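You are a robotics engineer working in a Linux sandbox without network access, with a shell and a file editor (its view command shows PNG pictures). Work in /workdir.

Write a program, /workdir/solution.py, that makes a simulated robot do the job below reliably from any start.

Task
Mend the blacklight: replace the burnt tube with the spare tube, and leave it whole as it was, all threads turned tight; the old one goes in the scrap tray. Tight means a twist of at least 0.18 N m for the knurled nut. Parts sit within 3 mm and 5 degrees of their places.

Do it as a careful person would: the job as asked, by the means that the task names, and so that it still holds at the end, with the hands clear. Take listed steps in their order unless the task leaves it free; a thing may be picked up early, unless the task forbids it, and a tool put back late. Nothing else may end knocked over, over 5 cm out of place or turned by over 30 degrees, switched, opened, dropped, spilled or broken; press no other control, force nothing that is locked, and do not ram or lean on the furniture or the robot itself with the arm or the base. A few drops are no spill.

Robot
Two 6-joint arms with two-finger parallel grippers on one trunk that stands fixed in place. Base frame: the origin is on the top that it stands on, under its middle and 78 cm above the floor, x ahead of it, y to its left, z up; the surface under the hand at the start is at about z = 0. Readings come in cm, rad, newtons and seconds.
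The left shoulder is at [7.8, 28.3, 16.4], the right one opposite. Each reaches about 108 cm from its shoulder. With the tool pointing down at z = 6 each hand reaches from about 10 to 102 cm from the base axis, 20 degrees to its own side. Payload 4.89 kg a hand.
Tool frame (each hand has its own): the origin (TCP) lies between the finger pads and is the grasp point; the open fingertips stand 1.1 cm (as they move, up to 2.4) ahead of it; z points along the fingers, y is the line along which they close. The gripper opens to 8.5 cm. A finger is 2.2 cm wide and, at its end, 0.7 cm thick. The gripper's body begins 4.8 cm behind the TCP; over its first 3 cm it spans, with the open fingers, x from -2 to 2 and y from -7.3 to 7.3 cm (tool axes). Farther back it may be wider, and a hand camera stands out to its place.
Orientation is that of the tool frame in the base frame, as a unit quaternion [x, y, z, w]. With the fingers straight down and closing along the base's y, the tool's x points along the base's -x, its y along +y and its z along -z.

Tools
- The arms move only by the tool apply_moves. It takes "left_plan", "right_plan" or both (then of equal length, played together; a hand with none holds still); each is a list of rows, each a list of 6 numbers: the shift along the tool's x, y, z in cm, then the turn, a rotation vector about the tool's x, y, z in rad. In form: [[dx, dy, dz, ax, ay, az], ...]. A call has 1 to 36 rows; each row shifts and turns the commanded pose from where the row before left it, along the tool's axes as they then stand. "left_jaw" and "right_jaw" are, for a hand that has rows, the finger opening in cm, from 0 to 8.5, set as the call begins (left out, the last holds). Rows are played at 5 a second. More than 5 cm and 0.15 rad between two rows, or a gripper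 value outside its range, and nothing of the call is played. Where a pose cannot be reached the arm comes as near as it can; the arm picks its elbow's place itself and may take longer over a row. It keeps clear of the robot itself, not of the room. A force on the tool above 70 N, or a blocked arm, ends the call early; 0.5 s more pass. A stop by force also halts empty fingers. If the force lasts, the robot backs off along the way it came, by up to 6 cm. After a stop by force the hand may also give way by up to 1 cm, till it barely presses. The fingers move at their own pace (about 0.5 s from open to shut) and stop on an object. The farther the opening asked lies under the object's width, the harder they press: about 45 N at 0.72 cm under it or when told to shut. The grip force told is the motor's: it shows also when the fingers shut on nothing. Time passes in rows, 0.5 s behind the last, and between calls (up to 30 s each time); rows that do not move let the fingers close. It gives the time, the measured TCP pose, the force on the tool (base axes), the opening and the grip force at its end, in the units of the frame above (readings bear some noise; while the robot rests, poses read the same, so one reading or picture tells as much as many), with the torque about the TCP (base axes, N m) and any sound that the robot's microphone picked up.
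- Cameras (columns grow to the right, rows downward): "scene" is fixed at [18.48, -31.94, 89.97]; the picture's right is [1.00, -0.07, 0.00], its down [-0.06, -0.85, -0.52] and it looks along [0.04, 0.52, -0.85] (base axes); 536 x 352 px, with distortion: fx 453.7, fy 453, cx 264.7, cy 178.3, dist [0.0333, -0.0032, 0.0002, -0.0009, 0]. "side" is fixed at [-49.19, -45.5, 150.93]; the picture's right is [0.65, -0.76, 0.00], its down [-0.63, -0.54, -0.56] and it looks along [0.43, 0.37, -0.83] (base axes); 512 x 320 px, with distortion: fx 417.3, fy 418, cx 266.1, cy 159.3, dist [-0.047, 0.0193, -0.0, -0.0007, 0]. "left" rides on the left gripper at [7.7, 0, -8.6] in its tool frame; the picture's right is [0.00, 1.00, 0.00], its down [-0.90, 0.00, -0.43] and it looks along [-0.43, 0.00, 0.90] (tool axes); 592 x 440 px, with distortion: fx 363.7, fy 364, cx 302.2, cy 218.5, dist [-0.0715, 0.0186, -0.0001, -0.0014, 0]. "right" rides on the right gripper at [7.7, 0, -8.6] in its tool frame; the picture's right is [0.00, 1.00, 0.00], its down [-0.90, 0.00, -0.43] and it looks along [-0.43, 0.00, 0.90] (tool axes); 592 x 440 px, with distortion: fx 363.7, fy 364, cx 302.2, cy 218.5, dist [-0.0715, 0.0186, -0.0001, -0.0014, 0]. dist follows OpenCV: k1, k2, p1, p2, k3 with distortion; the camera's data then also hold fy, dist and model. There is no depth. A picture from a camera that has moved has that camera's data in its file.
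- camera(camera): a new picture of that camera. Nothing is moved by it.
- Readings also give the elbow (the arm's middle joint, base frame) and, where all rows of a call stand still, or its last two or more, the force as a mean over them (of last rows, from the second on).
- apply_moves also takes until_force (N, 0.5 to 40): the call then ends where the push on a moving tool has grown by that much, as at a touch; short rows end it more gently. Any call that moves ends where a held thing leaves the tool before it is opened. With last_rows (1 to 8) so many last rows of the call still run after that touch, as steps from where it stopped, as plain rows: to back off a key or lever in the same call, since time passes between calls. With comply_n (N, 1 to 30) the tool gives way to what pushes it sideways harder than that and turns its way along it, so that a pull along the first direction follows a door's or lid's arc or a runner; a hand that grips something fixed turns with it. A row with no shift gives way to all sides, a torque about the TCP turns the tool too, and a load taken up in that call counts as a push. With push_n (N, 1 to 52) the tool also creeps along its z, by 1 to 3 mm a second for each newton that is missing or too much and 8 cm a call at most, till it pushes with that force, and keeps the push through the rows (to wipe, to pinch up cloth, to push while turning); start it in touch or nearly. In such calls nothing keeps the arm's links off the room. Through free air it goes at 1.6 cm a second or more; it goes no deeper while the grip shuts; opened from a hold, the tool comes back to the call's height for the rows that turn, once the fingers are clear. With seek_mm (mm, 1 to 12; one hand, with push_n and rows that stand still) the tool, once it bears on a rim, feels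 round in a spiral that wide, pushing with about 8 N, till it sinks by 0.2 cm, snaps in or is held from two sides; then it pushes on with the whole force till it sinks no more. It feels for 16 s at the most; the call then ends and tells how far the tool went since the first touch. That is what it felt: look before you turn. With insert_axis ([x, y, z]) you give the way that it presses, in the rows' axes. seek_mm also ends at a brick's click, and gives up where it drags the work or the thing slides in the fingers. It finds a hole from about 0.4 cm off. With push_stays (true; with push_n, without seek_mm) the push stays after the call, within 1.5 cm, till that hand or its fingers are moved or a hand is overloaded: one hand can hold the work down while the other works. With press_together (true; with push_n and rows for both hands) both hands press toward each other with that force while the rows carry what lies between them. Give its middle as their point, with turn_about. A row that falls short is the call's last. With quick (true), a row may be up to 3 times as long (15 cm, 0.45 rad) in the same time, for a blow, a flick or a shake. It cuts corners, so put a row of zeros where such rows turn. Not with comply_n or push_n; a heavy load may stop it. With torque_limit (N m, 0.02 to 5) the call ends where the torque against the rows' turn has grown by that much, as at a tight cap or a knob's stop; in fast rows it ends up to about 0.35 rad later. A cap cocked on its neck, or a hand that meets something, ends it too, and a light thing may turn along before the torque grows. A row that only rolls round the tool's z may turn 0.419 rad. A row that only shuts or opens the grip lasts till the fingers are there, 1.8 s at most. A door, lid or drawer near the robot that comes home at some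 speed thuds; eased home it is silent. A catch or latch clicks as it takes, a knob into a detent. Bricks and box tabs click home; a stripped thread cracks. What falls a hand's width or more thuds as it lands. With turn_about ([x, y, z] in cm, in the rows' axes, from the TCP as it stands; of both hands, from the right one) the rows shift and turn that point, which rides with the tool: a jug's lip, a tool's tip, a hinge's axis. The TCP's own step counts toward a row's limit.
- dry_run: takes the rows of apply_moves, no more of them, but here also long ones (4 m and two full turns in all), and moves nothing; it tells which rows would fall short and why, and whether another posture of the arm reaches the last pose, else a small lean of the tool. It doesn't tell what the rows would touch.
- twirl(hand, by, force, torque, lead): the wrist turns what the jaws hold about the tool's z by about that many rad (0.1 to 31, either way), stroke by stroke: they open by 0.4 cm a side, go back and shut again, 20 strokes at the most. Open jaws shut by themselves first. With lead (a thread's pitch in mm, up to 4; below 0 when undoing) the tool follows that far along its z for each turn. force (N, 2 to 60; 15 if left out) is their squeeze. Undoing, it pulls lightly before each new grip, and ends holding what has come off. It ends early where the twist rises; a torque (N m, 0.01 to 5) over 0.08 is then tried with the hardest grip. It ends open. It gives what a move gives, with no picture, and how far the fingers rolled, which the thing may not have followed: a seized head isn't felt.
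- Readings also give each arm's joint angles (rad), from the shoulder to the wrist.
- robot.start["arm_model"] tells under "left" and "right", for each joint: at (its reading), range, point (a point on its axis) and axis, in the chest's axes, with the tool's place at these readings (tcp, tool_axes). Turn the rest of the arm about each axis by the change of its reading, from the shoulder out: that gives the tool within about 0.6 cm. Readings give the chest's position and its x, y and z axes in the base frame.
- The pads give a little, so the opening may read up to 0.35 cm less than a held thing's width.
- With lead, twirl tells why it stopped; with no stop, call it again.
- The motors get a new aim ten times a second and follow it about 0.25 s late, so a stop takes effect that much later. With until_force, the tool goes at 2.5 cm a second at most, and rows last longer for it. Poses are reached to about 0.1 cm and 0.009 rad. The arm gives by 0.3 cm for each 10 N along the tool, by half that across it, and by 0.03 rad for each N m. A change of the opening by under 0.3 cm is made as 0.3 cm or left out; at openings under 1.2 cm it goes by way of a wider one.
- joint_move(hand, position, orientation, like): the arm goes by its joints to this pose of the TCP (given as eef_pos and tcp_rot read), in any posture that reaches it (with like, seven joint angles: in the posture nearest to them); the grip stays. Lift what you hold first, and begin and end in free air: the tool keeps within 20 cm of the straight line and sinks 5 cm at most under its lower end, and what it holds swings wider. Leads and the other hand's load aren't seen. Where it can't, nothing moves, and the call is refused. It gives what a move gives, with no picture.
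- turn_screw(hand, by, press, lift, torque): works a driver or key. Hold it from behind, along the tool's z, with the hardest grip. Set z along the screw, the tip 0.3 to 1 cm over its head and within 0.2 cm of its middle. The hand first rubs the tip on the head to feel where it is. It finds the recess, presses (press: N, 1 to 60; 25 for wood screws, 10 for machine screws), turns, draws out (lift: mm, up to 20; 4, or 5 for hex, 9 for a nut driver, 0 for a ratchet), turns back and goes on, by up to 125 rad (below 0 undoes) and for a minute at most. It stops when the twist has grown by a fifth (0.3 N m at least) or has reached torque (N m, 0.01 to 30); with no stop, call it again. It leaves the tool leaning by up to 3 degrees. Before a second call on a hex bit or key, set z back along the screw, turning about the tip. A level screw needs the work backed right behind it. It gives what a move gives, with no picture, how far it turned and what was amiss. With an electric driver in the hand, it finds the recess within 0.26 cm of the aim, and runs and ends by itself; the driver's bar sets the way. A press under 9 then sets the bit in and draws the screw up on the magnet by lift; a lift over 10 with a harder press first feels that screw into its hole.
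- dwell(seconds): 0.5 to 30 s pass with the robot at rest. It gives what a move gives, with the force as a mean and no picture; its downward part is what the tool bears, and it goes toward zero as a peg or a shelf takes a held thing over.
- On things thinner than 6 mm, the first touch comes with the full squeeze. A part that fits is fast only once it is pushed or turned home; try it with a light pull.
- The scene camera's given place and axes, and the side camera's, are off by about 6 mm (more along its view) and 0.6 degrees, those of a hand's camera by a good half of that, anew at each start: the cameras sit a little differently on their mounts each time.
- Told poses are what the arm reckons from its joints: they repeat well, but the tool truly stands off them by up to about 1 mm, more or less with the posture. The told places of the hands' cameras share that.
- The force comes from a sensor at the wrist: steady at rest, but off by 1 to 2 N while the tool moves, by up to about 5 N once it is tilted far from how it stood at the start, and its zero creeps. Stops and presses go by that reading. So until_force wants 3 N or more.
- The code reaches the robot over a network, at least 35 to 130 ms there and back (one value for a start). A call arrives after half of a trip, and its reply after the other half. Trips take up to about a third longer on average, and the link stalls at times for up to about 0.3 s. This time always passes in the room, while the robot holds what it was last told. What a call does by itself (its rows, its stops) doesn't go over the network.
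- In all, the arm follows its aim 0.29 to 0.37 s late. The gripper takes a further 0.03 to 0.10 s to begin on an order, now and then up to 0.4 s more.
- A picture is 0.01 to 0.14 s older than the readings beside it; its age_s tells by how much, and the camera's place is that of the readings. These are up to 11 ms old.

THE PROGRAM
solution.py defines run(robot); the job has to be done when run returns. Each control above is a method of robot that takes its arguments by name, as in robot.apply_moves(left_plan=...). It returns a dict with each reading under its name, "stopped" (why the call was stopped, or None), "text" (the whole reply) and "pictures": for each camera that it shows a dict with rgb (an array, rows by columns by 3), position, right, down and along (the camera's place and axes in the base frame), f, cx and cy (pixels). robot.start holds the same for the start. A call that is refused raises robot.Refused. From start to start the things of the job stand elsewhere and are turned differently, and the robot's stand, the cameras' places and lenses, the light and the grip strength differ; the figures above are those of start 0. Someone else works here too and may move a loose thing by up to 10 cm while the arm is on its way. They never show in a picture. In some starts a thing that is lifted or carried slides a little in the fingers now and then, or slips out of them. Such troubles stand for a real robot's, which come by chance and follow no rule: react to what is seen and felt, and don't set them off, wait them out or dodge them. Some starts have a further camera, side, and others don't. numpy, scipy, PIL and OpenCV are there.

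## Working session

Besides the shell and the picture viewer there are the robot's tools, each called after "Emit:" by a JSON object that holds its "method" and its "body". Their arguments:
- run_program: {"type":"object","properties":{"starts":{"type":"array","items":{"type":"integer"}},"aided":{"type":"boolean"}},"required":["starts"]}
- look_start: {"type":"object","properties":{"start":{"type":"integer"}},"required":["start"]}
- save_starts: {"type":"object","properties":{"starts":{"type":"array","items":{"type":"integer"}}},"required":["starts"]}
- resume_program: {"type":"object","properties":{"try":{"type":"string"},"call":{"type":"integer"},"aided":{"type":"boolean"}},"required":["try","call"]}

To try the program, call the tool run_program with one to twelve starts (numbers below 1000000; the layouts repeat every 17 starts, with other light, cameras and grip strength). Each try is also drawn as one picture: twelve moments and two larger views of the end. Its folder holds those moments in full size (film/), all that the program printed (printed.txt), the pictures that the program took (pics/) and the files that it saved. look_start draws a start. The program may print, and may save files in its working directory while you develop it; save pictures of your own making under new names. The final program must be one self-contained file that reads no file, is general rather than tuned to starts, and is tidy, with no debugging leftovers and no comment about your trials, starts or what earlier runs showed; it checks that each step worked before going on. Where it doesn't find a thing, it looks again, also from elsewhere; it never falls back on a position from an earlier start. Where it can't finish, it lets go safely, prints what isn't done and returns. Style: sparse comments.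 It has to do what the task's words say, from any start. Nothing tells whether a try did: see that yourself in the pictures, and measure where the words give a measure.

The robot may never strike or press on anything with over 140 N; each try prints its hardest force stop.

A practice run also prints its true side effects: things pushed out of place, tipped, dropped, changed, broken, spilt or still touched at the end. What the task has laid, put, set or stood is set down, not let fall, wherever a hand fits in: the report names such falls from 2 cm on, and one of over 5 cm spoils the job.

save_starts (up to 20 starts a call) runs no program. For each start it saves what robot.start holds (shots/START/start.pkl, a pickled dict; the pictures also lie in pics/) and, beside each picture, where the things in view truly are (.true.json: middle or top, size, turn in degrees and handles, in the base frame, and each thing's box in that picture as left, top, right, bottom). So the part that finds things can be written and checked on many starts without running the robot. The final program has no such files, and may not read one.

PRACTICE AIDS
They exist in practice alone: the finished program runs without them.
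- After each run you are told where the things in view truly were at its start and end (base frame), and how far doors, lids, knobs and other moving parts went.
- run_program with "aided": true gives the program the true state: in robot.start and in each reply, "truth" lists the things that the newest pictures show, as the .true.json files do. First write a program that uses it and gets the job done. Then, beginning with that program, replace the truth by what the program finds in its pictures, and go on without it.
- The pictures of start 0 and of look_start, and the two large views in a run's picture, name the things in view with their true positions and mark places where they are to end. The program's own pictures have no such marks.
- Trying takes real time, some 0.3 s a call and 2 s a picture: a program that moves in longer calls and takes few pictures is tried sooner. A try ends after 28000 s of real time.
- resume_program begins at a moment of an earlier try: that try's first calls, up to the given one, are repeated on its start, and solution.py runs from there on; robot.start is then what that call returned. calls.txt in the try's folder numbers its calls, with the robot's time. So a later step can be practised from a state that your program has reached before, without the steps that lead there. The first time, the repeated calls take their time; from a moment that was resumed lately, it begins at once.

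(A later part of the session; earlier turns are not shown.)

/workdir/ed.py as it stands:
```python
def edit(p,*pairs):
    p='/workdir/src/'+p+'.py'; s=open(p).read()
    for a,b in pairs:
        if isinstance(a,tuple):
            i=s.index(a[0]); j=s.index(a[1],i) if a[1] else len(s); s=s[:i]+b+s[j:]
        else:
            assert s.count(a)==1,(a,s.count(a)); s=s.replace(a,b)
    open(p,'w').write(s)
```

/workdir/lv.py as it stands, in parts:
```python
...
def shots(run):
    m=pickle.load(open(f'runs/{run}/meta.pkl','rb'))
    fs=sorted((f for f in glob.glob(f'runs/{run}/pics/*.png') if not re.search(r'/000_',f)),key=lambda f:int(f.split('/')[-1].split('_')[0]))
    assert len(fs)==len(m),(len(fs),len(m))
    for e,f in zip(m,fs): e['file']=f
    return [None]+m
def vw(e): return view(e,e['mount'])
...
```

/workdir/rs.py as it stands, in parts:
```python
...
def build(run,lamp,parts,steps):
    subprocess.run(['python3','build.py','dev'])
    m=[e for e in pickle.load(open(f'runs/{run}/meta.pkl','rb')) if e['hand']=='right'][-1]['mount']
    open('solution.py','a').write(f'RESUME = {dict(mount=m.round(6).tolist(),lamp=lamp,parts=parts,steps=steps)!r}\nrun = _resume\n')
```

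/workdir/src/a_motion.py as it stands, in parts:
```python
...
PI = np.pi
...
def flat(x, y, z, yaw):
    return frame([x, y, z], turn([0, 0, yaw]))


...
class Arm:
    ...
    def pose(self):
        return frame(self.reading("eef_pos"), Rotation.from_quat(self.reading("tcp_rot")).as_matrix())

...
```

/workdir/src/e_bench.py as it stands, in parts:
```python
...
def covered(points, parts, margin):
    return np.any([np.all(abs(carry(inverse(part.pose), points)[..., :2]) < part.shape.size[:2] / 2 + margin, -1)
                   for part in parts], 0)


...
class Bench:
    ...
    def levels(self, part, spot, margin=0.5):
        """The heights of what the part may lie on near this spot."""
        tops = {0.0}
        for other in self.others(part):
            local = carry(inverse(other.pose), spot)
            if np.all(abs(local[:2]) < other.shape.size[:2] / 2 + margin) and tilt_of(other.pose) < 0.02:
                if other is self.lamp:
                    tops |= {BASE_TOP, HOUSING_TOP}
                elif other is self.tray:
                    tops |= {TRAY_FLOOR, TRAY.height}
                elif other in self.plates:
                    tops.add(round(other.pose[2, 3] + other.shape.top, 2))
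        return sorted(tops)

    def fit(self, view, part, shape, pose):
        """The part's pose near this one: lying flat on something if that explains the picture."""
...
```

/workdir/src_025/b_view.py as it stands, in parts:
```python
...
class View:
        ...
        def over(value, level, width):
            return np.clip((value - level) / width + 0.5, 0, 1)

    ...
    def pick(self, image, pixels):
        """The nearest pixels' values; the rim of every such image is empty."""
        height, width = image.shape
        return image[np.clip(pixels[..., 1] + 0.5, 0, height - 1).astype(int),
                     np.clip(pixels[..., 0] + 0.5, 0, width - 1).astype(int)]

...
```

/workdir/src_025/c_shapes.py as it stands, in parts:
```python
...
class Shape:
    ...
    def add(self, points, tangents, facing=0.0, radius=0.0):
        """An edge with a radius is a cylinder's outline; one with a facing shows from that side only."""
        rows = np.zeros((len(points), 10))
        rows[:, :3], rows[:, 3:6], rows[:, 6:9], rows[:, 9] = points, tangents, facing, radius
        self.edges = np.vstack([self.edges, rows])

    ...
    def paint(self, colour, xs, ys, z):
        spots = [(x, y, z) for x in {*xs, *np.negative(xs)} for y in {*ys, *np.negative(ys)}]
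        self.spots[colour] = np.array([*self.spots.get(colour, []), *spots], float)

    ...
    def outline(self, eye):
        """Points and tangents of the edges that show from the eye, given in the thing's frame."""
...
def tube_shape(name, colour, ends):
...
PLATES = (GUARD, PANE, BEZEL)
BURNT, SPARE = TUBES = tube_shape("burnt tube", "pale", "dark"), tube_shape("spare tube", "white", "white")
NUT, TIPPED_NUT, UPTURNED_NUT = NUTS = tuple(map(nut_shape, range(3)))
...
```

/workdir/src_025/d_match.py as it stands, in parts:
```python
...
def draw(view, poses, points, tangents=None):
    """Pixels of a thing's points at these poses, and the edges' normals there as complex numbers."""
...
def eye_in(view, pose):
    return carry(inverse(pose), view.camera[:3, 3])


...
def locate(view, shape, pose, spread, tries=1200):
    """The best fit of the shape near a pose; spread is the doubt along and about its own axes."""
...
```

```bash
cd /workdir; cut -c1-190 runs/036_start10/log.txt | head -90
```

```text
 404.6    mv r [11.41 16.39 19.98] y-90 e[ 0.01  0.05 -0.01] F[ 0.1  1.4 -0.2] T[-0.18  0.05 -0.02] o1.28 g0.1  
 408.7    mv r [22.06 15.18 40.02] y0 e[0.   0.03 0.  ] F[0.   0.81 0.1 ] T[-0.16 -0.01  0.  ] o8.51 g0.0  
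 408.7 leaflet leaflet #1 ok e0.65 c0.66 s1.00 at [36.74 21.57  0.  ] y-91.2 t0.0
 408.7 STEP fit the spare tube
 412.1    mv r [13.99 17.64 25.94] y0 e[-0.01  0.03 -0.04] F[ 0.14  1.56 -0.5 ] T[-0.22  0.06  0.01] o8.51 g0.1  
 412.1 search failed spare tube
 421.4    mv r [14.01 17.62 26.02] y180 e[0.01 0.01 0.02] F[ 0.3   1.1  -0.12] T[-0.15  0.08  0.01] o8.51 g0.0  
 421.4 search spare tube #3 ok e0.63 c0.88 s1.00 at [ 8.93 17.59  2.24] y-89.6 t4.6
 421.4 refresh tube guard #3 ok e0.63 c0.99 s1.00 at [22.59 15.04  2.1 ] y-90.5 t0.0
 421.4 refresh knurled nut/U #3 ok e0.84 c0.97 s1.00 at [20.93 29.15  0.8 ] y0.0 t0.0
 421.4 NO GRASP spare tube
 436.5    mv r [22.03 14.95 40.02] y-0 e[-0.02 -0.    0.01] F[0.2  0.45 0.15] T[-0.17  0.02 -0.01] o8.51 g0.2  
 436.5 leaflet leaflet #4 ok e0.60 c0.66 s1.00 at [36.66 21.87  0.  ] y-91.1 t0.0
 439.7    mv r [ 8.89 17.53 16.03] y0 e[-0.03 -0.04  0.02] F[0.   1.33 0.34] T[-0.12  0.02  0.01] o8.51 g0.1  
 439.7 track spare tube #5 BAD e0.54 c0.38 s1.00 at [ 9.01 17.58  1.96] y-91.6 t3.7
 443.5    mv r [ 8.91 17.57 16.03] y-180 e[-0.02 -0.02  0.02] F[-0.14  0.6   0.32] T[-0.08 -0.03  0.  ] o8.51 g0.0  
 443.5 track spare tube #6 BAD e0.60 c0.36 s1.00 at [ 9.02 17.49  1.6 ] y-89.8 t0.0
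 447.4    mv r [14.   17.6  26.02] y-0 e[0.   0.   0.02] F[ 0.    0.41 -0.12] T[-0.1  -0.01 -0.01] o8.51 g0.0  
 447.4 search failed spare tube
 456.4    mv r [14.  17.6 26. ] y180 e[-0.    0.01  0.  ] F[-0.32  1.05 -0.43] T[-0.14 -0.07 -0.01] o8.51 g0.0  
 456.4 search spare tube #8 ok e0.62 c0.83 s1.00 at [ 8.96 17.58  2.22] y-89.8 t3.9
 456.4 refresh tube guard #8 ok e0.64 c0.99 s1.00 at [22.63 15.02  2.1 ] y-90.6 t0.0
 456.4 refresh knurled nut/U #8 ok e0.84 c0.97 s1.00 at [20.97 29.15  0.8 ] y0.0 t0.0
 456.4 NO GRASP spare tube
 471.4    mv r [22.02 14.97 40.03] y-0 e[-0.03  0.01  0.02] F[0.28 0.06 0.59] T[-0.03  0.08  0.01] o8.51 g0.0  
 471.4 leaflet leaflet #9 ok e0.56 c0.69 s1.00 at [36.64 21.87  0.  ] y-91.1 t0.0
 474.6    mv r [ 8.96 17.55 16.01] y0 e[ 0.   -0.03  0.01] F[ 0.29  1.52 -0.12] T[-0.17  0.14  0.01] o8.51 g0.2  
 474.6 track spare tube #10 BAD e0.52 c0.39 s1.00 at [ 9.03 17.53  2.03] y-91.5 t3.0
 478.5    mv r [ 8.92 17.59 16.  ] y-180 e[-0.03  0.01 -0.  ] F[-0.06  1.    0.4 ] T[-0.18 -0.04  0.  ] o8.51 g0.1  
 478.5 track spare tube #11 ok e0.60 c0.53 s1.00 at [ 8.88 17.57  2.03] y-89.0 t3.6
 478.5 DRAG spare tube [-0.01  3.    0.  ]
 481.1    mv r [ 8.92 17.6   8.35] y-180 e[ 0.03  0.02 -0.02] F[0.3 1.  0.3] T[-0.13  0.03  0.03] o0.0 g30.6  
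 484.6    mv r [ 8.94 17.67  4.86] y-180 e[ 0.06  0.1  -0.  ] F[0.2 0.4 1.7] T[-0.12  0.07  0.03] o0.0 g29.6 STOP stopped in row 14 (right hand): the force on the tool changed by as much as 
 491.5    mv r [ 8.9  20.57  4.84] y-180 e[ 0.03  0.   -0.02] F[-0.5 -0.2  4.9] T[-0.08 -0.11  0.02] o0.0 g28.6  
 493.1    mv r [ 8.91 20.59 15.89] y-180 e[ 0.    0.   -0.01] F[-0.2  0.8 -0.4] T[-0.1   0.   -0.01] o0.0 g31.6  
 497.3    mv r [14.03 20.53 25.95] y0 e[-0.01 -0.01 -0.02] F[0.49 0.34 0.41] T[-0.14  0.12  0.  ] o8.51 g0.0  
 497.3 search failed spare tube
 506.2    mv r [14.   20.55 26.02] y180 e[-0.   -0.01  0.01] F[ 0.23  0.86 -0.27] T[-0.1   0.04 -0.01] o8.51 g0.0  
 506.2 search spare tube #13 ok e0.97 c0.91 s1.00 at [ 9.27 19.85  0.8 ] y89.9 t0.0
 506.2 refresh tube guard #13 ok e0.63 c0.99 s1.00 at [22.62 15.03  2.1 ] y-90.6 t0.0
 506.2 refresh knurled nut/U #13 ok e0.78 c0.97 s1.00 at [20.98 29.14  0.8 ] y0.0 t0.0
 506.2 NO GRASP spare tube
 521.4    mv r [22.03 15.   39.98] y0 e[-0.02  0.02 -0.03] F[0.07 0.07 0.29] T[-0.07  0.02  0.  ] o8.51 g0.0  
 521.4 leaflet leaflet #14 ok e0.57 c0.62 s1.00 at [36.66 21.88  0.  ] y-91.1 t0.0
 524.1    mv r [13.95 19.9  25.97] y0 e[-0.04  0.04 -0.02] F[ 0.05  0.75 -0.53] T[0.   0.06 0.01] o8.51 g0.1  
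 524.1 search failed spare tube
 532.8    mv r [14.   19.83 26.  ] y-180 e[-0.   -0.02  0.  ] F[-0.12  1.05  0.19] T[-0.13 -0.01  0.  ] o8.51 g0.0  
 532.8 search spare tube #16 ok e0.91 c0.87 s1.00 at [ 9.25 19.71  0.8 ] y89.8 t0.0
 532.8 refresh tube guard #16 ok e0.64 c0.99 s1.00 at [22.59 15.    2.1 ] y-90.6 t0.0
 532.8 refresh knurled nut/U #16 ok e0.78 c0.97 s1.00 at [20.97 29.14  0.8 ] y0.0 t0.0
 532.8 NO GRASP spare tube
 547.2    mv r [22.04 14.93 40.01] y-0 e[-0.02 -0.01  0.01] F[0.36 0.76 0.24] T[-0.17  0.06  0.  ] o8.51 g0.1  
 547.2 leaflet leaflet #17 ok e0.57 c0.73 s1.00 at [36.66 21.88  0.  ] y-91.2 t0.0
 549.9    mv r [13.95 19.67 26.  ] y0 e[-0.04 -0.03 -0.  ] F[-0.2   1.24 -0.04] T[-0.14  0.04  0.02] o8.51 g0.0  
 549.9 search failed spare tube
 558.6    mv r [13.99 19.72 25.99] y-180 e[-0.01  0.01 -0.01] F[-0.12  0.29  0.1 ] T[-0.01 -0.01  0.01] o8.51 g0.0  
 558.6 search spare tube #19 ok e0.96 c0.90 s1.00 at [ 9.27 20.52  0.8 ] y89.7 t0.0
 558.6 refresh tube guard #19 ok e0.63 c0.99 s1.00 at [22.61 15.03  2.1 ] y-90.6 t0.0
 558.6 refresh knurled nut/U #19 ok e0.81 c0.97 s1.00 at [20.97 29.16  0.8 ] y0.0 t0.0
 558.6 NO GRASP spare tube
 573.2    mv r [22.07 14.97 39.96] y0 e[-0.    0.01 -0.04] F[0.11 0.47 0.44] T[-0.16 -0.02 -0.01] o8.51 g0.1  
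 573.2 leaflet leaflet #20 ok e0.59 c0.66 s1.00 at [36.69 21.9   0.  ] y-91.0 t0.0
 576.0    mv r [13.98 20.57 25.97] y0 e[-0.02  0.05 -0.03] F[-0.12  1.26 -0.13] T[-0.08  0.01  0.01] o8.51 g0.1  
 576.0 search failed spare tube
 584.5    mv r [13.97 20.56 25.94] y-180 e[-0.03  0.04 -0.05] F[ 0.39  0.47 -0.09] T[-0.06  0.08  0.01] o8.51 g0.0  
 584.5 search spare tube #22 ok e0.97 c0.91 s1.00 at [ 9.26 19.87  0.79] y89.9 t0.0
 584.5 refresh tube guard #22 ok e0.64 c0.99 s1.00 at [22.61 15.02  2.1 ] y-90.5 t0.0
 584.5 refresh knurled nut/U #22 ok e0.77 c0.97 s1.00 at [20.95 29.14  0.8 ] y0.0 t0.0
 584.5 NO GRASP spare tube
 598.9    mv r [22.08 14.9  39.98] y0 e[ 0.01 -0.04 -0.01] F[0.15 0.1  0.07] T[-0.03  0.07 -0.02] o8.51 g0.1  
 598.9 leaflet leaflet #23 ok e0.63 c0.59 s1.00 at [36.7  21.62  0.  ] y-91.0 t0.0
 601.5    mv r [14.01 19.88 25.99] y0 e[ 0.01  0.01 -0.01] F[-0.3   1.34 -0.2 ] T[-0.11  0.01  0.01] o8.51 g0.0  
 601.5 search failed spare tube
 610.1    mv r [14.02 19.89 26.  ] y180 e[0.02 0.02 0.  ] F[0.24 0.45 0.45] T[-0.04  0.04  0.  ] o8.51 g0.0  
 610.1 search spare tube #25 ok e0.96 c0.99 s1.00 at [ 8.97 19.73  1.6 ] y89.8 t0.0
 610.1 refresh tube guard #25 ok e0.64 c0.99 s1.00 at [22.62 15.03  2.1 ] y-90.5 t0.0
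 610.1 refresh knurled nut/U #25 ok e0.80 c0.97 s1.00 at [20.97 29.17  0.8 ] y0.0 t0.0
 610.1 NO GRASP spare tube
 624.8    mv r [22.04 14.92 40.02] y0 e[-0.02 -0.02  0.01] F[-0.11  0.67  0.23] T[-0.2  -0.07  0.02] o8.51 g0.2  
 624.8 leaflet leaflet #26 ok e0.59 c0.60 s1.00 at [36.7  21.88  0.  ] y-91.0 t0.0
 627.9    mv r [ 9.01 19.74 15.99] y0 e[ 0.02  0.01 -0.  ] F[ 0.23  1.29 -0.44] T[-0.17  0.08  0.02] o8.51 g0.1  
 627.9 track spare tube #27 BAD e0.30 c0.40 s1.00 at [ 8.88 19.82  1.6 ] y-90.5 t0.0
 631.8    mv r [ 9.01 19.74 15.99] y180 e[ 0.03  0.01 -0.01] F[0.09 0.45 0.43] T[-0.08  0.02  0.02] o8.51 g0.0  
 631.8 track spare tube #28 BAD e0.59 c0.43 s1.00 at [ 9.16 19.91  1.84] y-90.0 t0.3
 635.7    mv r [14.03 19.68 25.98] y-0 e[ 0.02 -0.05 -0.02] F[0.35 0.39 0.36] T[-0.1   0.03 -0.01] o8.51 g0.0  
 635.7 search failed spare tube
 644.2    mv r [13.98 19.69 25.93] y-180 e[-0.02 -0.04 -0.06] F[ 0.08  0.69 -0.09] T[-0.08  0.03 -0.01] o8.51 g0.2  
 644.2 search spare tube #30 ok e0.97 c0.88 s1.00 at [ 9.28 19.9   0.8 ] y89.9 t0.0
 644.2 refresh tube guard #30 ok e0.63 c0.99 s1.00 at [22.63 15.01  2.1 ] y-90.5 t0.0
 644.2 refresh knurled nut/U #30 ok e0.78 c0.97 s1.00 at [21.02 29.14  0.8 ] y0.0 t0.0
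```

```bash
cd /workdir; sed -n '/^def tube_shape/,/^def tray_shape/p' src/c_shapes.py; cat src/d_match.py; cat lv.py
```

```text
def tube_shape(name, colour, ends):
    shape = Shape(name, 14.6, 1.6, 1.6, least=(0.45, 0.52))
    shape.top, shape.bulk = 0.0, [box(7.3, 0.8, 0.8)]
    shape.rod((-6.8, 0, 0), (0, 0, 0), 0.8)
    shape.rod((0, 0, 0), (6.8, 0, 0), 0.8)
    for side in (-1, 1):
        shape.rod((side * 6.85, 0, 0), (side * 7.3, 0, 0), 0.23)
        shape.line((side * 7.3, -0.15, 0.15), (side * 7.3, 0.15, 0.15))
        for x in (5.6, 6.8):
            shape.ring((side * x, 0, 0), 0.8, ray(0), outer=True)
    shape.solids.append(box(6.8, 0.55, 0.55))
    shape.paint("yellow", (7.0, 7.15), (0,), 0.1)
    shape.paint(colour, (0.7, 2.1, 3.5), (0,), 0.55)
    shape.paint(ends, (4.5, 5.0), (0,), 0.55)
    return shape


def distant_tube_shape():
    shape = Shape("spare tube", 14.6, 1.6, 1.6, least=(0.45, 0.87))
    shape.top = 0.0
    shape.rod((-5.6, 0, 0), (0, 0, 0), 0.78)
    shape.rod((0, 0, 0), (5.6, 0, 0), 0.78)
    shape.paint("stripe", (0.5, 1.5, 2.5, 3.5, 4.5, 5.3), (0, 0.3), 0.4)
    return shape


def nut_shape(quarters):
    """The nut, tipped by quarter turns: one lays it on its rim with its head towards x, two bring its collar up."""
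    axes = turn([0, quarters * PI / 2, 0]).round()
    shape = Shape("knurled nut", *abs(axes) @ [2.6, 2.6, 1.6], least=(0.48, 0.7))
    for z, radius in ((0.79, 1.23), (-0.52, 1.23), (-0.79, 0.91), (0.8, 0.3), (-0.8, 0.41)):
        shape.ring((0, 0, z), radius)
    shape.rod((0, 0, -0.45), (0, 0, 0.7), 1.27)
    for angle in (-0.45, -0.15, 0.15, 0.45) if quarters == 1 else ():
        shape.line(UP * 0.6 - 1.3 * ray(angle), UP * -0.3 - 1.3 * ray(angle))
    shape.edges[:, :9] = (shape.edges[:, :9].reshape(-1, 3) @ axes.T).reshape(-1, 9)
    for angle, (radius, z) in product((0.3, PI / 4, 1.27), ((1.27, (-0.5, 0.78)), (0.91, (-0.78, 0)))):
        shape.solids.append(np.sort(box(*radius * ray(angle)[:2], z) @ axes.T, 0))
    shape.bulk, shape.yaws = [box(*np.minimum(shape.size / 2, 1.2))], [0.0]
    if quarters == 1:
        shape.paint("yellow", (0.3,), (0.15, 0.35), 1.25)
        shape.paint("yellow", (0.8,), (0.4, 0.6), 0.4)
        shape.top, shape.yaws = 0.0, np.arange(8) * PI / 4
    else:
        reach = 0.5 if quarters else 0.7
        shape.paint("yellow", (0.3, reach), (reach,), 0.8)
    return shape


def leaflet_shape():
    """The leaflet that leans back behind the work; its lower row of pictures is what shows."""
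    shape = Shape("leaflet", 42.0, 19.3, 26.5, least=(0.52, 0.35))
    slope = np.radians(62)

    def on_sheet(x, up):
        return np.array([x, up * np.cos(slope) - shape.width / 2, up * np.sin(slope)])

    for left, right, up in ((-21, 21, 0.1), (-20.2, 20.2, 0.85), (10.6, 19.7, 4.9), (10.6, 19.7, 8.9)):
        shape.line(on_sheet(left, up), on_sheet(right, up))
    for x, low, high in (*((10.1 * k, 0.85, 12) for k in range(-2, 3)), (10.6, 4.9, 8.9), (19.7, 4.9, 8.9)):
        shape.line(on_sheet(x, low), on_sheet(x, high))
    shape.spots["purple"] = np.array([on_sheet(*spot) for spot in ((3.5, 7.2), (7.6, 6.0), (14, 6.8), (16, 6.8))])
    shape.spots["dark"] = np.array([on_sheet(x, up) for x in (12, 15, 18) for up in (5.2, 8.6)])
    levels = (0, 1, 2, 3, 4.5, 6, 8, 10, 13, 16, 20, 26.5)
    shape.bulk = [box(21, (low / np.tan(slope) - shape.width / 2, shape.width / 2), (0, high))
                  for low, high in zip(levels, levels[1:])]
    return shape


def tray_shape():


# ---------------------------------------------------------------- matching shapes to pictures

Match = namedtuple("Match", "shape pose edges colour shown score good")
RANDOM = np.random.default_rng(0)


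def moved(pose, steps):
    """The pose after steps of six numbers (shift, turn) in its own axes."""
    steps = np.asarray(steps, float)
    change = np.tile(np.eye(4), (*steps.shape[:-1], 1, 1))
    change[..., :3, :3], change[..., :3, 3] = turn(steps[..., 3:]), steps[..., :3]
    return pose @ change


def draw(view, poses, points, tangents=None):
    """Pixels of a thing's points at these poses, and the edges' normals there as complex numbers."""
    axes = np.swapaxes(poses[..., :3, :3], -1, -2)
    placed = points @ axes + poses[..., None, :3, 3]
    pixels = view.project(placed)
    if tangents is None:
        return pixels
    along = view.project(placed + 0.05 * tangents @ axes) - pixels
    normals = along[..., 1] - 1j * along[..., 0]
    return pixels, normals / (abs(normals) + 1e-9)


def eye_in(view, pose):
    return carry(inverse(pose), view.camera[:3, 3])


def colour_fit(view, shape, poses, eye):
    shares = []
    for colour, spots in shape.spots.items():
        pixels = draw(view, poses, spots[in_sight(shape.solids, spots, eye)])
        clear = view.pick(view.clear, pixels)
        shares.append(((view.pick(view.colours[colour], pixels) * clear).sum(-1) + 0.25) / (clear.sum(-1) + 0.5))
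    return np.mean(shares, 0)


def rate(view, shape, poses, blur):
    """How well each of many nearby poses suits the picture."""
    eye = eye_in(view, poses[0])
    points, tangents = shape.outline(eye)
    thin = 1 + int(len(points) * blur / 400)
    pixels, normals = draw(view, poses, points[::thin], tangents[::thin])
    agree = (view.pick(view.field(blur), pixels) * np.conj(normals * normals)).real
    shown = view.pick(view.clear, pixels).mean(-1)
    merit = agree.mean(-1) + shown * (0.5 * colour_fit(view, shape, poses, eye) - 0.45)
    return merit / max(shown.max(), 0.2)


def pair_edges(view, shape, pose, reach):
    """The shape's points that have an edge of like slant within reach, with that edge."""
    points, tangents = shape.outline(eye_in(view, pose))
    pixels, normals = draw(view, pose, points, tangents)
    clear = view.pick(view.clear, pixels) > 0
    gap, index = view.tree.query(view.key(pixels, normals * normals), distance_upper_bound=reach + 1.2)
    found = clear & np.isfinite(gap)
    return points[found], view.edges[index[found]], normals[found], clear


def misses(view, pose, points, edges, normals):
    offsets = draw(view, pose, points) - edges
    return offsets[:, 0] * normals.real + offsets[:, 1] * normals.imag


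def solve(residuals, steps, spread):
    """Robust least squares for steps that are expected within spread; a spread of 0 holds one."""
    free = np.flatnonzero(spread)
    for _ in range(3):
        now = residuals(steps)
        slopes = np.column_stack([(residuals(steps + 1e-4 * np.eye(len(steps))[i]) - now) / 1e-4 for i in free])
        weighted = slopes.T * 0.3 / (1 + (now / 0.8) ** 2)
        pull = 1 / np.square(spread)[free]
        steps = steps.copy()
        steps[free] -= np.linalg.solve(weighted @ slopes + np.diag(pull), weighted @ now + pull * steps[free])
    return steps


def judge(view, shape, pose):
    *pairs, clear = pair_edges(view, shape, pose, 1.0)
    edges = np.exp(-0.5 * (misses(view, pose, *pairs) / 1.1) ** 2).sum() / max(clear.sum(), 15)
    colour = float(colour_fit(view, shape, pose, eye_in(view, pose)))
    shown = float(clear.mean()) if len(clear) else 0.0
    good = edges > shape.least[0] and colour > shape.least[1]
    if shape is PANE and abs(pose[2, 2]) < 0.6:  # on edge, its glass hardly shows a colour
        good = good or edges > 0.62 and colour > 0.45
    return Match(shape, pose, edges, colour, shown, shown * (edges + 0.5 * colour - 0.5), good and shown > 0.12)


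def settle(view, shape, pose, spread, steps=np.zeros(6)):
    """Draws the shape onto the nearest edges."""
    for reach in (2.0, 1.3, 1.0):
        pairs = pair_edges(view, shape, moved(pose, steps), reach)[:3]
        steps = solve(lambda trial: misses(view, moved(pose, trial), *pairs), steps, spread)
    return judge(view, shape, moved(pose, steps))


def locate(view, shape, pose, spread, tries=1200):
    """The best fit of the shape near a pose; spread is the doubt along and about its own axes."""
    spread = np.asarray(spread, float)
    best, scatter = np.zeros((1, 6)), spread
    for blur, keep in ((4.0, 30), (2.5, 16), (1.5, 8), (1.0, 8)):
        steps = np.vstack([best, best[RANDOM.integers(len(best), size=tries)]])
        steps[len(best):] += RANDOM.normal(size=(tries, 6)) * scatter * RANDOM.uniform(0.2, 1.2, (tries, 1))
        rating = rate(view, shape, moved(pose, steps), blur) - 0.004 * ((steps / (spread + 1e-9)) ** 2).sum(1)
        best, scatter, tries = steps[np.argsort(-rating)[:keep]], 0.4 * scatter, max(500, tries // 2)
    fits = [settle(view, shape, pose, spread, steps) for steps in (np.zeros(6), *best[::3])]
    return max(fits, key=lambda fit: fit.score)


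def scan(view, shape, z, centre, reach, count=4, cell=0.3):
    """Likely level poses of the shape with its origin at height z, from a top view of the picture."""
    half = int((reach + shape.size[0] / 2) / cell)
    ticks = np.arange(-half, half + 1) * cell
    grid = np.stack(np.meshgrid(centre[0] + ticks, centre[1] + ticks, [z + shape.top], indexing="ij"), -1)[:, :, 0]
    pixels = view.project(grid)
    slants, clear = view.pick(view.field(2.0), pixels), view.pick(view.clear, pixels)
    normals = np.sqrt(slants)
    dx, dy = (normals.real * step[..., 0] + normals.imag * step[..., 1] for step in np.gradient(pixels, axis=(0, 1)))
    slants = abs(slants) * np.exp(2j * np.arctan2(dy, dx))
    points, tangents = shape.outline(UP * 1e3)
    level = (abs(points[:, 2] - shape.top) < 0.85) & (abs(tangents[:, 2]) < 0.6)
    points, headings = points[level], np.arctan2(tangents[level, 1], tangents[level, 0])
    layers = [slants.real, slants.imag] + [view.pick(view.colours[c], pixels) * clear for c in shape.spots]
    span = int(norm(shape.size[:2]) / 2 / cell) + 2

    def response(layer, spots, weights, yaw):
        kernel = np.zeros((2 * span + 1,) * 2, np.float32)
        np.add.at(kernel, tuple((spots @ turn(UP * yaw).T / cell + span).round().astype(int).T[:2]), weights)
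        return cv2.filter2D(np.float32(layer), -1, kernel / len(spots), borderType=cv2.BORDER_CONSTANT)

    scores = []
    for yaw in shape.yaws:
        wanted = -np.exp(2j * (headings + yaw))
        scores.append(response(layers[0], points, wanted.real, yaw) + response(layers[1], points, wanted.imag, yaw))
        for layer, spots in zip(layers[2:], shape.spots.values()):
            scores[-1] += response(layer, spots, 0.5 / len(shape.spots), yaw)
    best, which = np.max(scores, 0), np.argmax(scores, 0)
    best[np.linalg.norm(grid[..., :2] - centre[:2], axis=2) > reach] = 0
    peaks = np.argwhere((best == maximum_filter(best, 7)) & (best > 0.25))
    peaks = sorted(map(tuple, peaks), key=lambda peak: -best[peak])[:count]
    return [flat(*grid[peak][:2], z, shape.yaws[which[peak]]) for peak in peaks]


def calibrate(views, shape, pose, mount):
    """The camera's true seat on the hand and the shape's true pose, from views from several sides."""
    def seen_at(view, steps):
        return view.camera @ inverse(moved(view.told @ mount, steps[:6])) @ moved(pose, steps[6:])

    spread = np.array([0.45, 0.45, 0.6, 0.007, 0.007, 0.007, 1, 1, 0, 0, 0, 0.05])
    starts = [locate(view, shape, pose, [0.5, 0.5, 0.3, 0.004, 0.004, 0.015]).pose for view in views]
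    steps = np.zeros(12)
    for reach in (1.0, 2.0, 1.3, 1.0):
        pairs = [pair_edges(view, shape, start, reach)[:3] for view, start in zip(views, starts)]
        for _ in range(2):
            steps = solve(lambda trial: np.concatenate(
                [misses(view, seen_at(view, trial), *pair) for view, pair in zip(views, pairs)]), steps, spread)
        starts = [seen_at(view, steps) for view in views]
    worst = min(judge(view, shape, start).edges for view, start in zip(views, starts))
    return moved(mount, steps[:6]), moved(pose, steps[6:]), worst
from vh import *
for f in ('e_bench','f_hands','g_job'): exec(compile(open(f'/workdir/src/{f}.py').read(),f,'exec'))
def log(*a): pass
def shots(run):
    m=pickle.load(open(f'runs/{run}/meta.pkl','rb'))
    fs=sorted((f for f in glob.glob(f'runs/{run}/pics/*.png') if not re.search(r'/000_',f)),key=lambda f:int(f.split('/')[-1].split('_')[0]))
    assert len(fs)==len(m),(len(fs),len(m))
    for e,f in zip(m,fs): e['file']=f
    return [None]+m
def vw(e): return view(e,e['mount'])
def truth_bench(S,n):
    """a bench as the truth has it at picture n"""
    b=Bench([np.array([6,-42,0.]),np.array([6,42,0.])]); last={}; nuts=[]
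    for e in S[1:n+1]:
        for t in e['truth']:
            if 'centre' in t: last[t['name']]=t
        k=[t for t in e['truth'] if t['name']=='knurled nut']
        if len(k)==2: nuts=k
        elif k and nuts: nuts[int(np.argmin([norm(np.subtract(x['centre'],k[0]['centre'])) for x in nuts]))]=k[0]
    P=lambda t: flat(*t['centre'],np.radians(t['yaw']))
    b.place_lamp(at_height(P(last['blacklight housing']),0))
    for part,t in [(p,last.get(p.name)) for p in (b.tray,b.burnt,b.spare,*b.plates)]+list(zip(b.nuts,sorted(nuts,key=lambda t:t['centre'][1]))):
        if t and apart(P(t),b.seat(part) if part in b.seats else frame([99,0,0]))>0.6 or (t and part is b.spare):
            part.pose,part.lost=P(t),False; b.mounted.discard(part)
    if 'leaflet' in last: b.leaflet.pose,b.leaflet.lost=at_height(P(last['leaflet']),0),False
    return b
class FakeRobot:
    def __init__(s): s.start=pickle.load(open('shots/0/start.pkl','rb'))
    def dry_run(s,**k): return {'text':''}
def fake_worker(S,n):
    w=Worker(FakeRobot()); b=truth_bench(S,n); b.pillars=w.bench.pillars; w.bench=b
    w.right.aim=S[n]['tool'] if S[n]['hand']=='right' else down(25,0,42,0); w.left.aim=down(28,22,40,0)
    def use(h): w.hand=h
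    w.use=use
    return w
def log_dry(*a): pass
```

```bash
cd /workdir; cat src/b_view.py | sed -n 1,127p; cat > t61.py <<'E'
from lv import *
S=shots('036_start10')
ims=[]
for n,y in ((5,17.55),(6,17.55),(27,19.8),(28,19.8)):
    v=vw(S[n]); m=locate(v,SPARE,flat(8.97,y,1.6,-PI/2),[.3,.3,0,0,0,.02])
    print(n,m.pose[:3,3].round(2),round(m.edges,2),round(m.colour,2))
    for c,sp in SPARE.spots.items():
        px=draw(v,m.pose,sp); print('  ',c,v.pick(v.colours[c],px).round(1), v.pick(v.rgb.mean(2),px).round(2)[:6])
    im=cv2.imread(S[n]['file']); pts,_=SPARE.outline(eye_in(v,m.pose)); px=draw(v,m.pose,pts)
    c=px.mean(0).astype(int); im=cv2.resize(im,None,fx=3,fy=3,interpolation=cv2.INTER_CUBIC)
    for p in px: cv2.circle(im,tuple(np.int32(p*3+1)),1,(0,0,255),-1)
    ims.append(cv2.getRectSubPix(im,(900,260),(float(c[0]*3),float(c[1]*3))))
cv2.imwrite('v/a.png',np.vstack(ims))
E
python3 t61.py
```

```text
# ---------------------------------------------------------------- pictures

def box(x, y, z):
    """A box as its low and high corner; each side is a half width or a range."""
    return np.array([side if np.ndim(side) else (-side, side) for side in (x, y, z)], float).T


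def corners(solid):
    return np.array([[solid[i, 0], solid[j, 1], solid[k, 2]] for i in (0, 1) for j in (0, 1) for k in (0, 1)])


def fingers(opening):
    """Boxes round the fingers, their links and the gripper's body, in the tool frame."""
    tip, gap = fingertip(opening), opening / 2
    solids = [box(2.2, 6.0, (-6.0, -4.8))]
    for side in (-1, 1):
        solids.append(box(1.15, sorted([side * gap, side * (gap + 0.8)]), (tip - 3.9, tip)))
        solids.append(box(1.0, sorted([side * gap, side * (gap + 1.5)]), (tip - 4.5, tip - 0.8)))
        solids.append(box(1.7, sorted([side * (gap - 0.3), side * (gap + 3.4)]), (-5.5, tip - 3.9)))
    return solids


class View:
    """One picture with its camera, its edges and its colours."""

    def __init__(self, picture, mount):
        axes = Rotation.from_matrix(np.column_stack([picture[k] for k in ("right", "down", "along")]))
        self.told = frame(picture["position"], axes.as_matrix())
        self.camera = self.told @ mount
        self.focal = np.array([picture["f"], picture.get("fy", picture["f"])])
        self.centre = np.array([picture["cx"], picture["cy"]])
        self.lens = picture.get("dist", np.zeros(5))
        self.rgb = cv2.GaussianBlur(np.asarray(picture["rgb"], np.float32), (0, 0), 0.9)
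        self.clear = np.zeros(self.rgb.shape[:2], np.uint8)
        self.clear[3:-3, 3:-3] = 1
        self.fields = {}
        self.find_edges()
        self.find_colours()

    def find_edges(self):
        level = np.log(self.rgb + 14)
        gx, gy = (cv2.Sobel(level, cv2.CV_32F, *order, scale=0.125) for order in ((1, 0), (0, 1)))
        slope = np.sqrt((gx * gx + gy * gy).mean(2))
        angle = 0.5 * np.arctan2(2 * (gx * gy).sum(2), (gx * gx - gy * gy).sum(2))
        noise = float(np.median(slope))
        floor = 0.006 + 1.5 * noise * np.sqrt(140 / (self.rgb.mean(2) + 14))
        rows, columns = np.nonzero((slope > floor) & (self.clear > 0))
        spot, angle, peak = np.column_stack([columns, rows]), angle[rows, columns], slope[rows, columns]
        normal = np.column_stack([np.cos(angle), np.sin(angle)])
        before, after = (self.sample(slope, spot + side * normal) for side in (-1, 1))
        ridge = (peak > before) & (peak >= after)
        offset = 0.5 * (before - after)[ridge] / (before - 2 * peak + after)[ridge]
        self.edges = spot[ridge] + offset[:, None] * normal[ridge]
        self.slants = np.exp(2j * angle[ridge])
        self.strengths = np.clip(peak / floor[rows, columns] - 0.8, 0, 1)[ridge]
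        self.tree = cKDTree(self.key(self.edges, self.slants))
        self.smooth = slope < floor + 0.025

    def find_colours(self):
        grey = np.median(self.rgb[:260][self.rgb[:260].mean(2) > np.percentile(self.rgb[:260].mean(2), 55)], 0)
        r, g, b = np.moveaxis(np.log((self.rgb + 8) / (grey + 8)), 2, 0)
        light = (r + g + b) / 3
        stripes = cv2.morphologyEx(light, cv2.MORPH_TOPHAT, cv2.getStructuringElement(cv2.MORPH_ELLIPSE, (23, 23)))

        def over(value, level, width):
            return np.clip((value - level) / width + 0.5, 0, 1)

        plain = 1 - over(np.maximum(abs(r - g), abs(b - g)), 0.22, 0.15)
        self.colours = {
            "yellow": over(g - b + 0.2 * over(self.rgb[..., 0], 240, 20), 0.38, 0.2) * (1 - over(r - g, 0.68, 0.2)),
            "red": over(r - g, 0.45, 0.2) * (1 - over(g - b, 0.3, 0.2)) * over(r - b, 0.3, 0.2),
            "purple": over(b - g, 0.3, 0.2) * over(b - r, 0.05, 0.1),
            "dark": plain * (1 - over(light, -0.6, 0.3)),
            "pale": plain * over(light, -0.75, 0.3),
            "bare": plain * self.smooth,
            "white": plain * over(light, -0.2, 0.2),
            "stripe": plain * over(light, -0.3, 0.2) * over(stripes, 0.14, 0.16),
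        }
        self.colours["glass"] = np.maximum(self.colours["purple"], over(light, 0.2, 0.2))  # or its glare

    @staticmethod
    def key(pixels, slants):
        return np.column_stack([pixels, 3.5 * slants.real, 3.5 * slants.imag])

    @staticmethod
    def sample(image, pixels):
        return map_coordinates(image, [pixels[..., 1], pixels[..., 0]], order=1)

    def pick(self, image, pixels):
        """The nearest pixels' values; the rim of every such image is empty."""
        height, width = image.shape
        return image[np.clip(pixels[..., 1] + 0.5, 0, height - 1).astype(int),
                     np.clip(pixels[..., 0] + 0.5, 0, width - 1).astype(int)]

    def project(self, points):
        local = (points - self.camera[:3, 3]) @ self.camera[:3, :3]
        depth = np.maximum(local[..., 2], 0.5)
        x, y = np.clip(local[..., 0] / depth, -1.5, 1.5), np.clip(local[..., 1] / depth, -1.5, 1.5)
        k1, k2, p1, p2, _ = self.lens
        r2 = x * x + y * y
        gain = 1 + r2 * (k1 + k2 * r2)
        u = x * gain + 2 * p1 * x * y + p2 * (r2 + 2 * x * x)
        v = y * gain + 2 * p2 * x * y + p1 * (r2 + 2 * y * y)
        return np.stack([u, v], -1) * self.focal + self.centre

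    def hide(self, pose, solids):
        """Leaves out what these boxes cover."""
        for solid in solids:
            hull = cv2.convexHull(self.project(carry(pose, corners(solid))).round().astype(np.int32))
            cv2.fillConvexPoly(self.clear, hull, 0)
            cv2.polylines(self.clear, [hull], True, 0, 5)
        self.fields = {}

    def field(self, blur):
        """For each pixel, the slant of the edges near it, as a complex number no larger than 1."""
        if blur not in self.fields:
            image = np.zeros((*self.clear.shape, 2), np.float32)
            column, row = self.edges.round().astype(int).T
            spacing = np.sqrt(2 / (1 + abs(self.slants.real)))
            value = self.slants * self.strengths / np.sqrt(spacing) * self.clear[row, column]
            image[row, column] = np.column_stack([value.real, value.imag])
            image = cv2.GaussianBlur(image, (0, 0), blur) * (2.5 * blur)
            slants = image[..., 0] + 1j * image[..., 1]
            self.fields[blur] = (slants / np.maximum(abs(slants), 1) * self.clear).astype(np.complex64)
        return self.fields[blur]
5 [ 8.89 17.54  1.6 ] 0.55 0.24
   yellow [0.  1.  0.  0.7] [73.15 74.16 78.25 97.96]
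   white [0.  0.  0.  0.  0.  0.  0.  0.1 0.1 0. ] [93.12 87.74 93.12 99.42 89.53 85.07]
6 [ 9.02 17.5   1.6 ] 0.58 0.34
   yellow [0. 1. 0. 0.] [181.02  87.07 166.56 105.43]
   white [0.5 0.3 0.4 0.5 0.4 0.4 0.5 0.5 0.5 0.2] [127.92 122.7  124.99 128.38 125.77 125.5 ]
27 [ 8.88 19.79  1.6 ] 0.3 0.39
   yellow [0. 0. 0. 0.] [229.35  41.66 218.93  50.82]
   white [0.6 0.4 0.8 0.8 0.8 0.5 0.6 1.  0.9 0.8] [116.47 112.18 122.07 121.7  121.04 114.69]
28 [ 9.24 19.85  1.6 ] 0.58 0.31
   yellow [0.  1.  0.  0.4] [178.69  66.41 160.51  77.74]
   white [0.2 0.  0.3 0.4 0.  0.  0.2 0.5 0.5 0.4] [117.   107.83 119.26 120.99 110.75 108.1 ]
```

View /workdir/v/a.png

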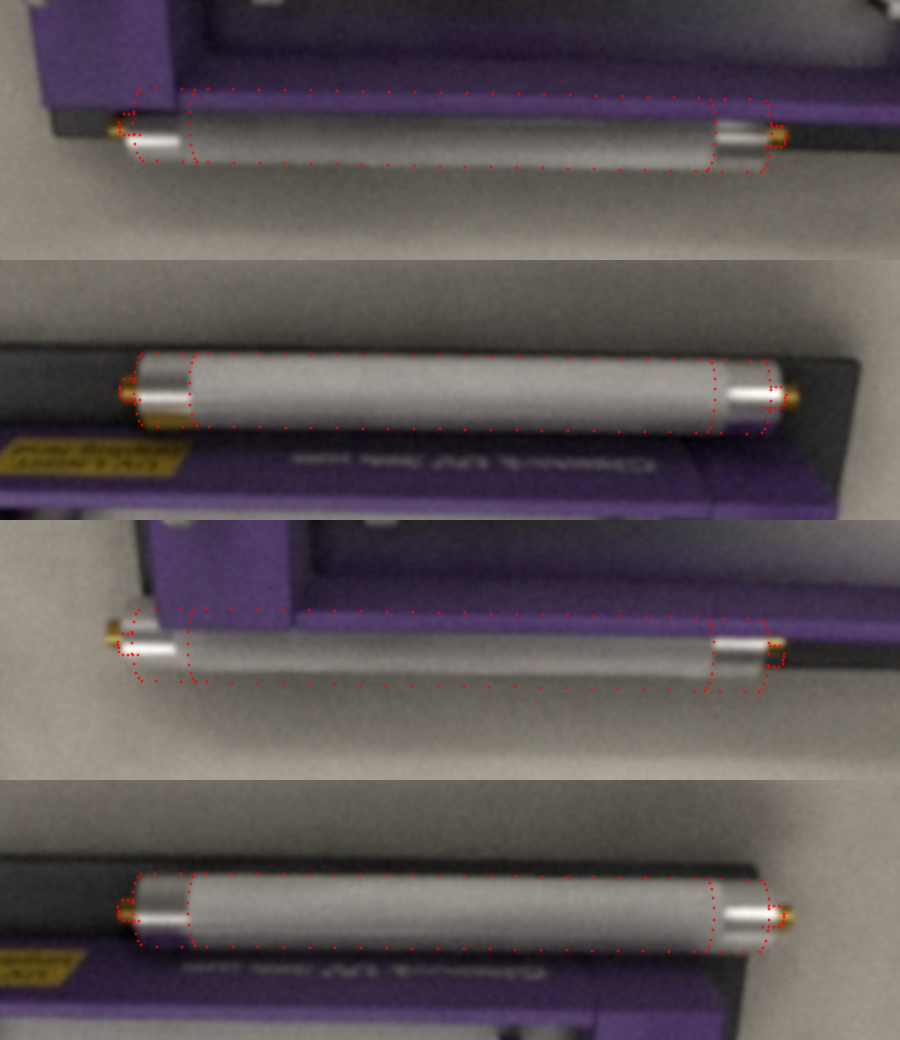

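```bash
cd /workdir; grep -n '"white"' src/[a-g]_*.py; sed -n '/^def foot_shape/,/^def /p' src/c_shapes.py; cat > /tmp/e.py <<'E'
from ed import edit
edit('c_shapes',('def tube_shape(name, colour, ends):','def tube_shape(name, ends):'),('    shape.paint(colour, (0.7, 2.1, 3.5), (0,), 0.55)','    shape.paint("pale", (0.7, 2.1, 3.5), (0,), 0.55)'),
('tube_shape("burnt tube", "pale", "dark"), tube_shape("spare tube", "white", "white")','tube_shape("burnt tube", "dark"), tube_shape("spare tube", "pale")'))
edit('b_view',('''            "white": plain * over(light, -0.2, 0.2),
''',''))
edit('e_bench',('''                elif other in self.plates:
                    tops.add(round(other.pose[2, 3] + other.shape.top, 2))
        return sorted(tops)''','''                elif other in self.plates:
                    tops.add(round(other.pose[2, 3] + other.shape.top, 2))
                if other in (self.lamp, self.tray) and covered(spot, [other], -margin):
                    tops.discard(0.0)
        return sorted(tops)'''))
E
PYTHONPATH=. python3 /tmp/e.py; grep -n "levels(" src/[a-g]_*.py;  python3 -c "from rs import build; build('030_start10',(13.07,14.95),{1:(20.1,-14,1.3,-90,False),3:(20,-14,1.2,-90,False),4:(9,17.6,9.6,-90,True),5:(22.6,15,2.1,-90,False),6:(22.6,15,1.25,-90,False),7:(22.6,15,.4,-90,False),8:(28.6,-2.4,.8,0,False),9:(20.9,29.2,.8,0,False)},(7,8))"
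```

```text
src/b_view.py:78:            "white": plain * over(light, -0.2, 0.2),
src/c_shapes.py:208:BURNT, SPARE = TUBES = tube_shape("burnt tube", "pale", "dark"), tube_shape("spare tube", "white", "white")
def foot_shape():
    """The lamp's foot plate alone, whatever lies on the lamp. Its origin is on the table."""
    shape = Shape("blacklight", 23.6, 9.6, 7.7, least=(0.5, 0.4))
    for z in (0.1, BASE_TOP):
        shape.rectangle(11.78, 4.78, z)
    shape.solids.append(box(11.8, 4.8, (0, BASE_TOP)))
    shape.solids += [box(end * STUD_X + np.array([-0.3, 0.3]), 0.3, (0, STUD_TOP)) for end in (-1, 1)]
    shape.paint("dark", (2, 6, 11), (4.0,), BASE_TOP)
    shape.top = BASE_TOP
    return shape


def lamp_shape(plates=(), nuts=(), loose_edges=False):
src/e_bench.py:207:    def levels(self, part, spot, margin=0.5):
src/e_bench.py:230:        for z in np.add(self.levels(part, free.pose[:3, 3]), shape.height / 2):
src/e_bench.py:309:        for top in self.levels(part, part.pose[:3, 3], 3) if fallen else [0.0]:
src/e_bench.py:349:        for top, across in product(self.levels(part, [x, y, 0], 3), (-4, -2, 0, 2, 4) if part in self.plates else ()):
2138 lines
```

```bash
cd /workdir; cat > /tmp/e.py <<'E'
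from ed import edit
edit('e_bench',('''                if other in (self.lamp, self.tray) and covered(spot, [other], -margin):
                    tops.discard(0.0)
''',''),
('''        fits = [free]
        for z in np.add(self.levels(part, free.pose[:3, 3]), shape.height / 2):''','''        fits, tops = [free], self.levels(part, free.pose[:3, 3])
        if covered(free.pose[:3, 3], [self.lamp], -0.5):
            tops.remove(0.0)
        for z in np.add(tops, shape.height / 2):'''))
E
PYTHONPATH=. python3 /tmp/e.py;  python3 -c "from rs import build; build('030_start10',(13.07,14.95),{1:(20.1,-14,1.3,-90,False),3:(20,-14,1.2,-90,False),4:(9,17.6,9.6,-90,True),5:(22.6,15,2.1,-90,False),6:(22.6,15,1.25,-90,False),7:(22.6,15,.4,-90,False),8:(28.6,-2.4,.8,0,False),9:(20.9,29.2,.8,0,False)},(7,8))"
```

```text
2138 lines
```

Emit:
{"method": "resume_program", "body": {"try": "030_start10", "call": 227, "aided": true}}

```text
start 10: the program ran to its end; ended at 976 s after 218 calls; force stops 0; side effects: none; picture: runs/037_start10/film.png
truly, at the start (base frame, cm): tube guard middle [13.0, 15.0, 5.0], turned -90.0 degrees; filter pane middle [13.0, 15.0, 5.8], turned -90.0 degrees; lamp bezel middle [13.0, 15.0, 6.7], turned -90.0 degrees; spare tube middle [3.2, 21.4, 0.8], turned 90.0 degrees; knurled nut middle [13.0, 24.0, 7.9], turned -90.0 degrees; knurled nut middle [13.0, 6.0, 7.9], turned -90.0 degrees; scrap top [20.0, -14.0, 0.4], turned -90.0 degrees; tube cradle middle [21.0, 43.0, 1.1], turned -90.0 degrees; leaflet middle [36.6, 21.8, 13.3], turned -91.0 degrees
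truly, at the end (base frame, cm): 
stopped the spare tube could not be gripped
```

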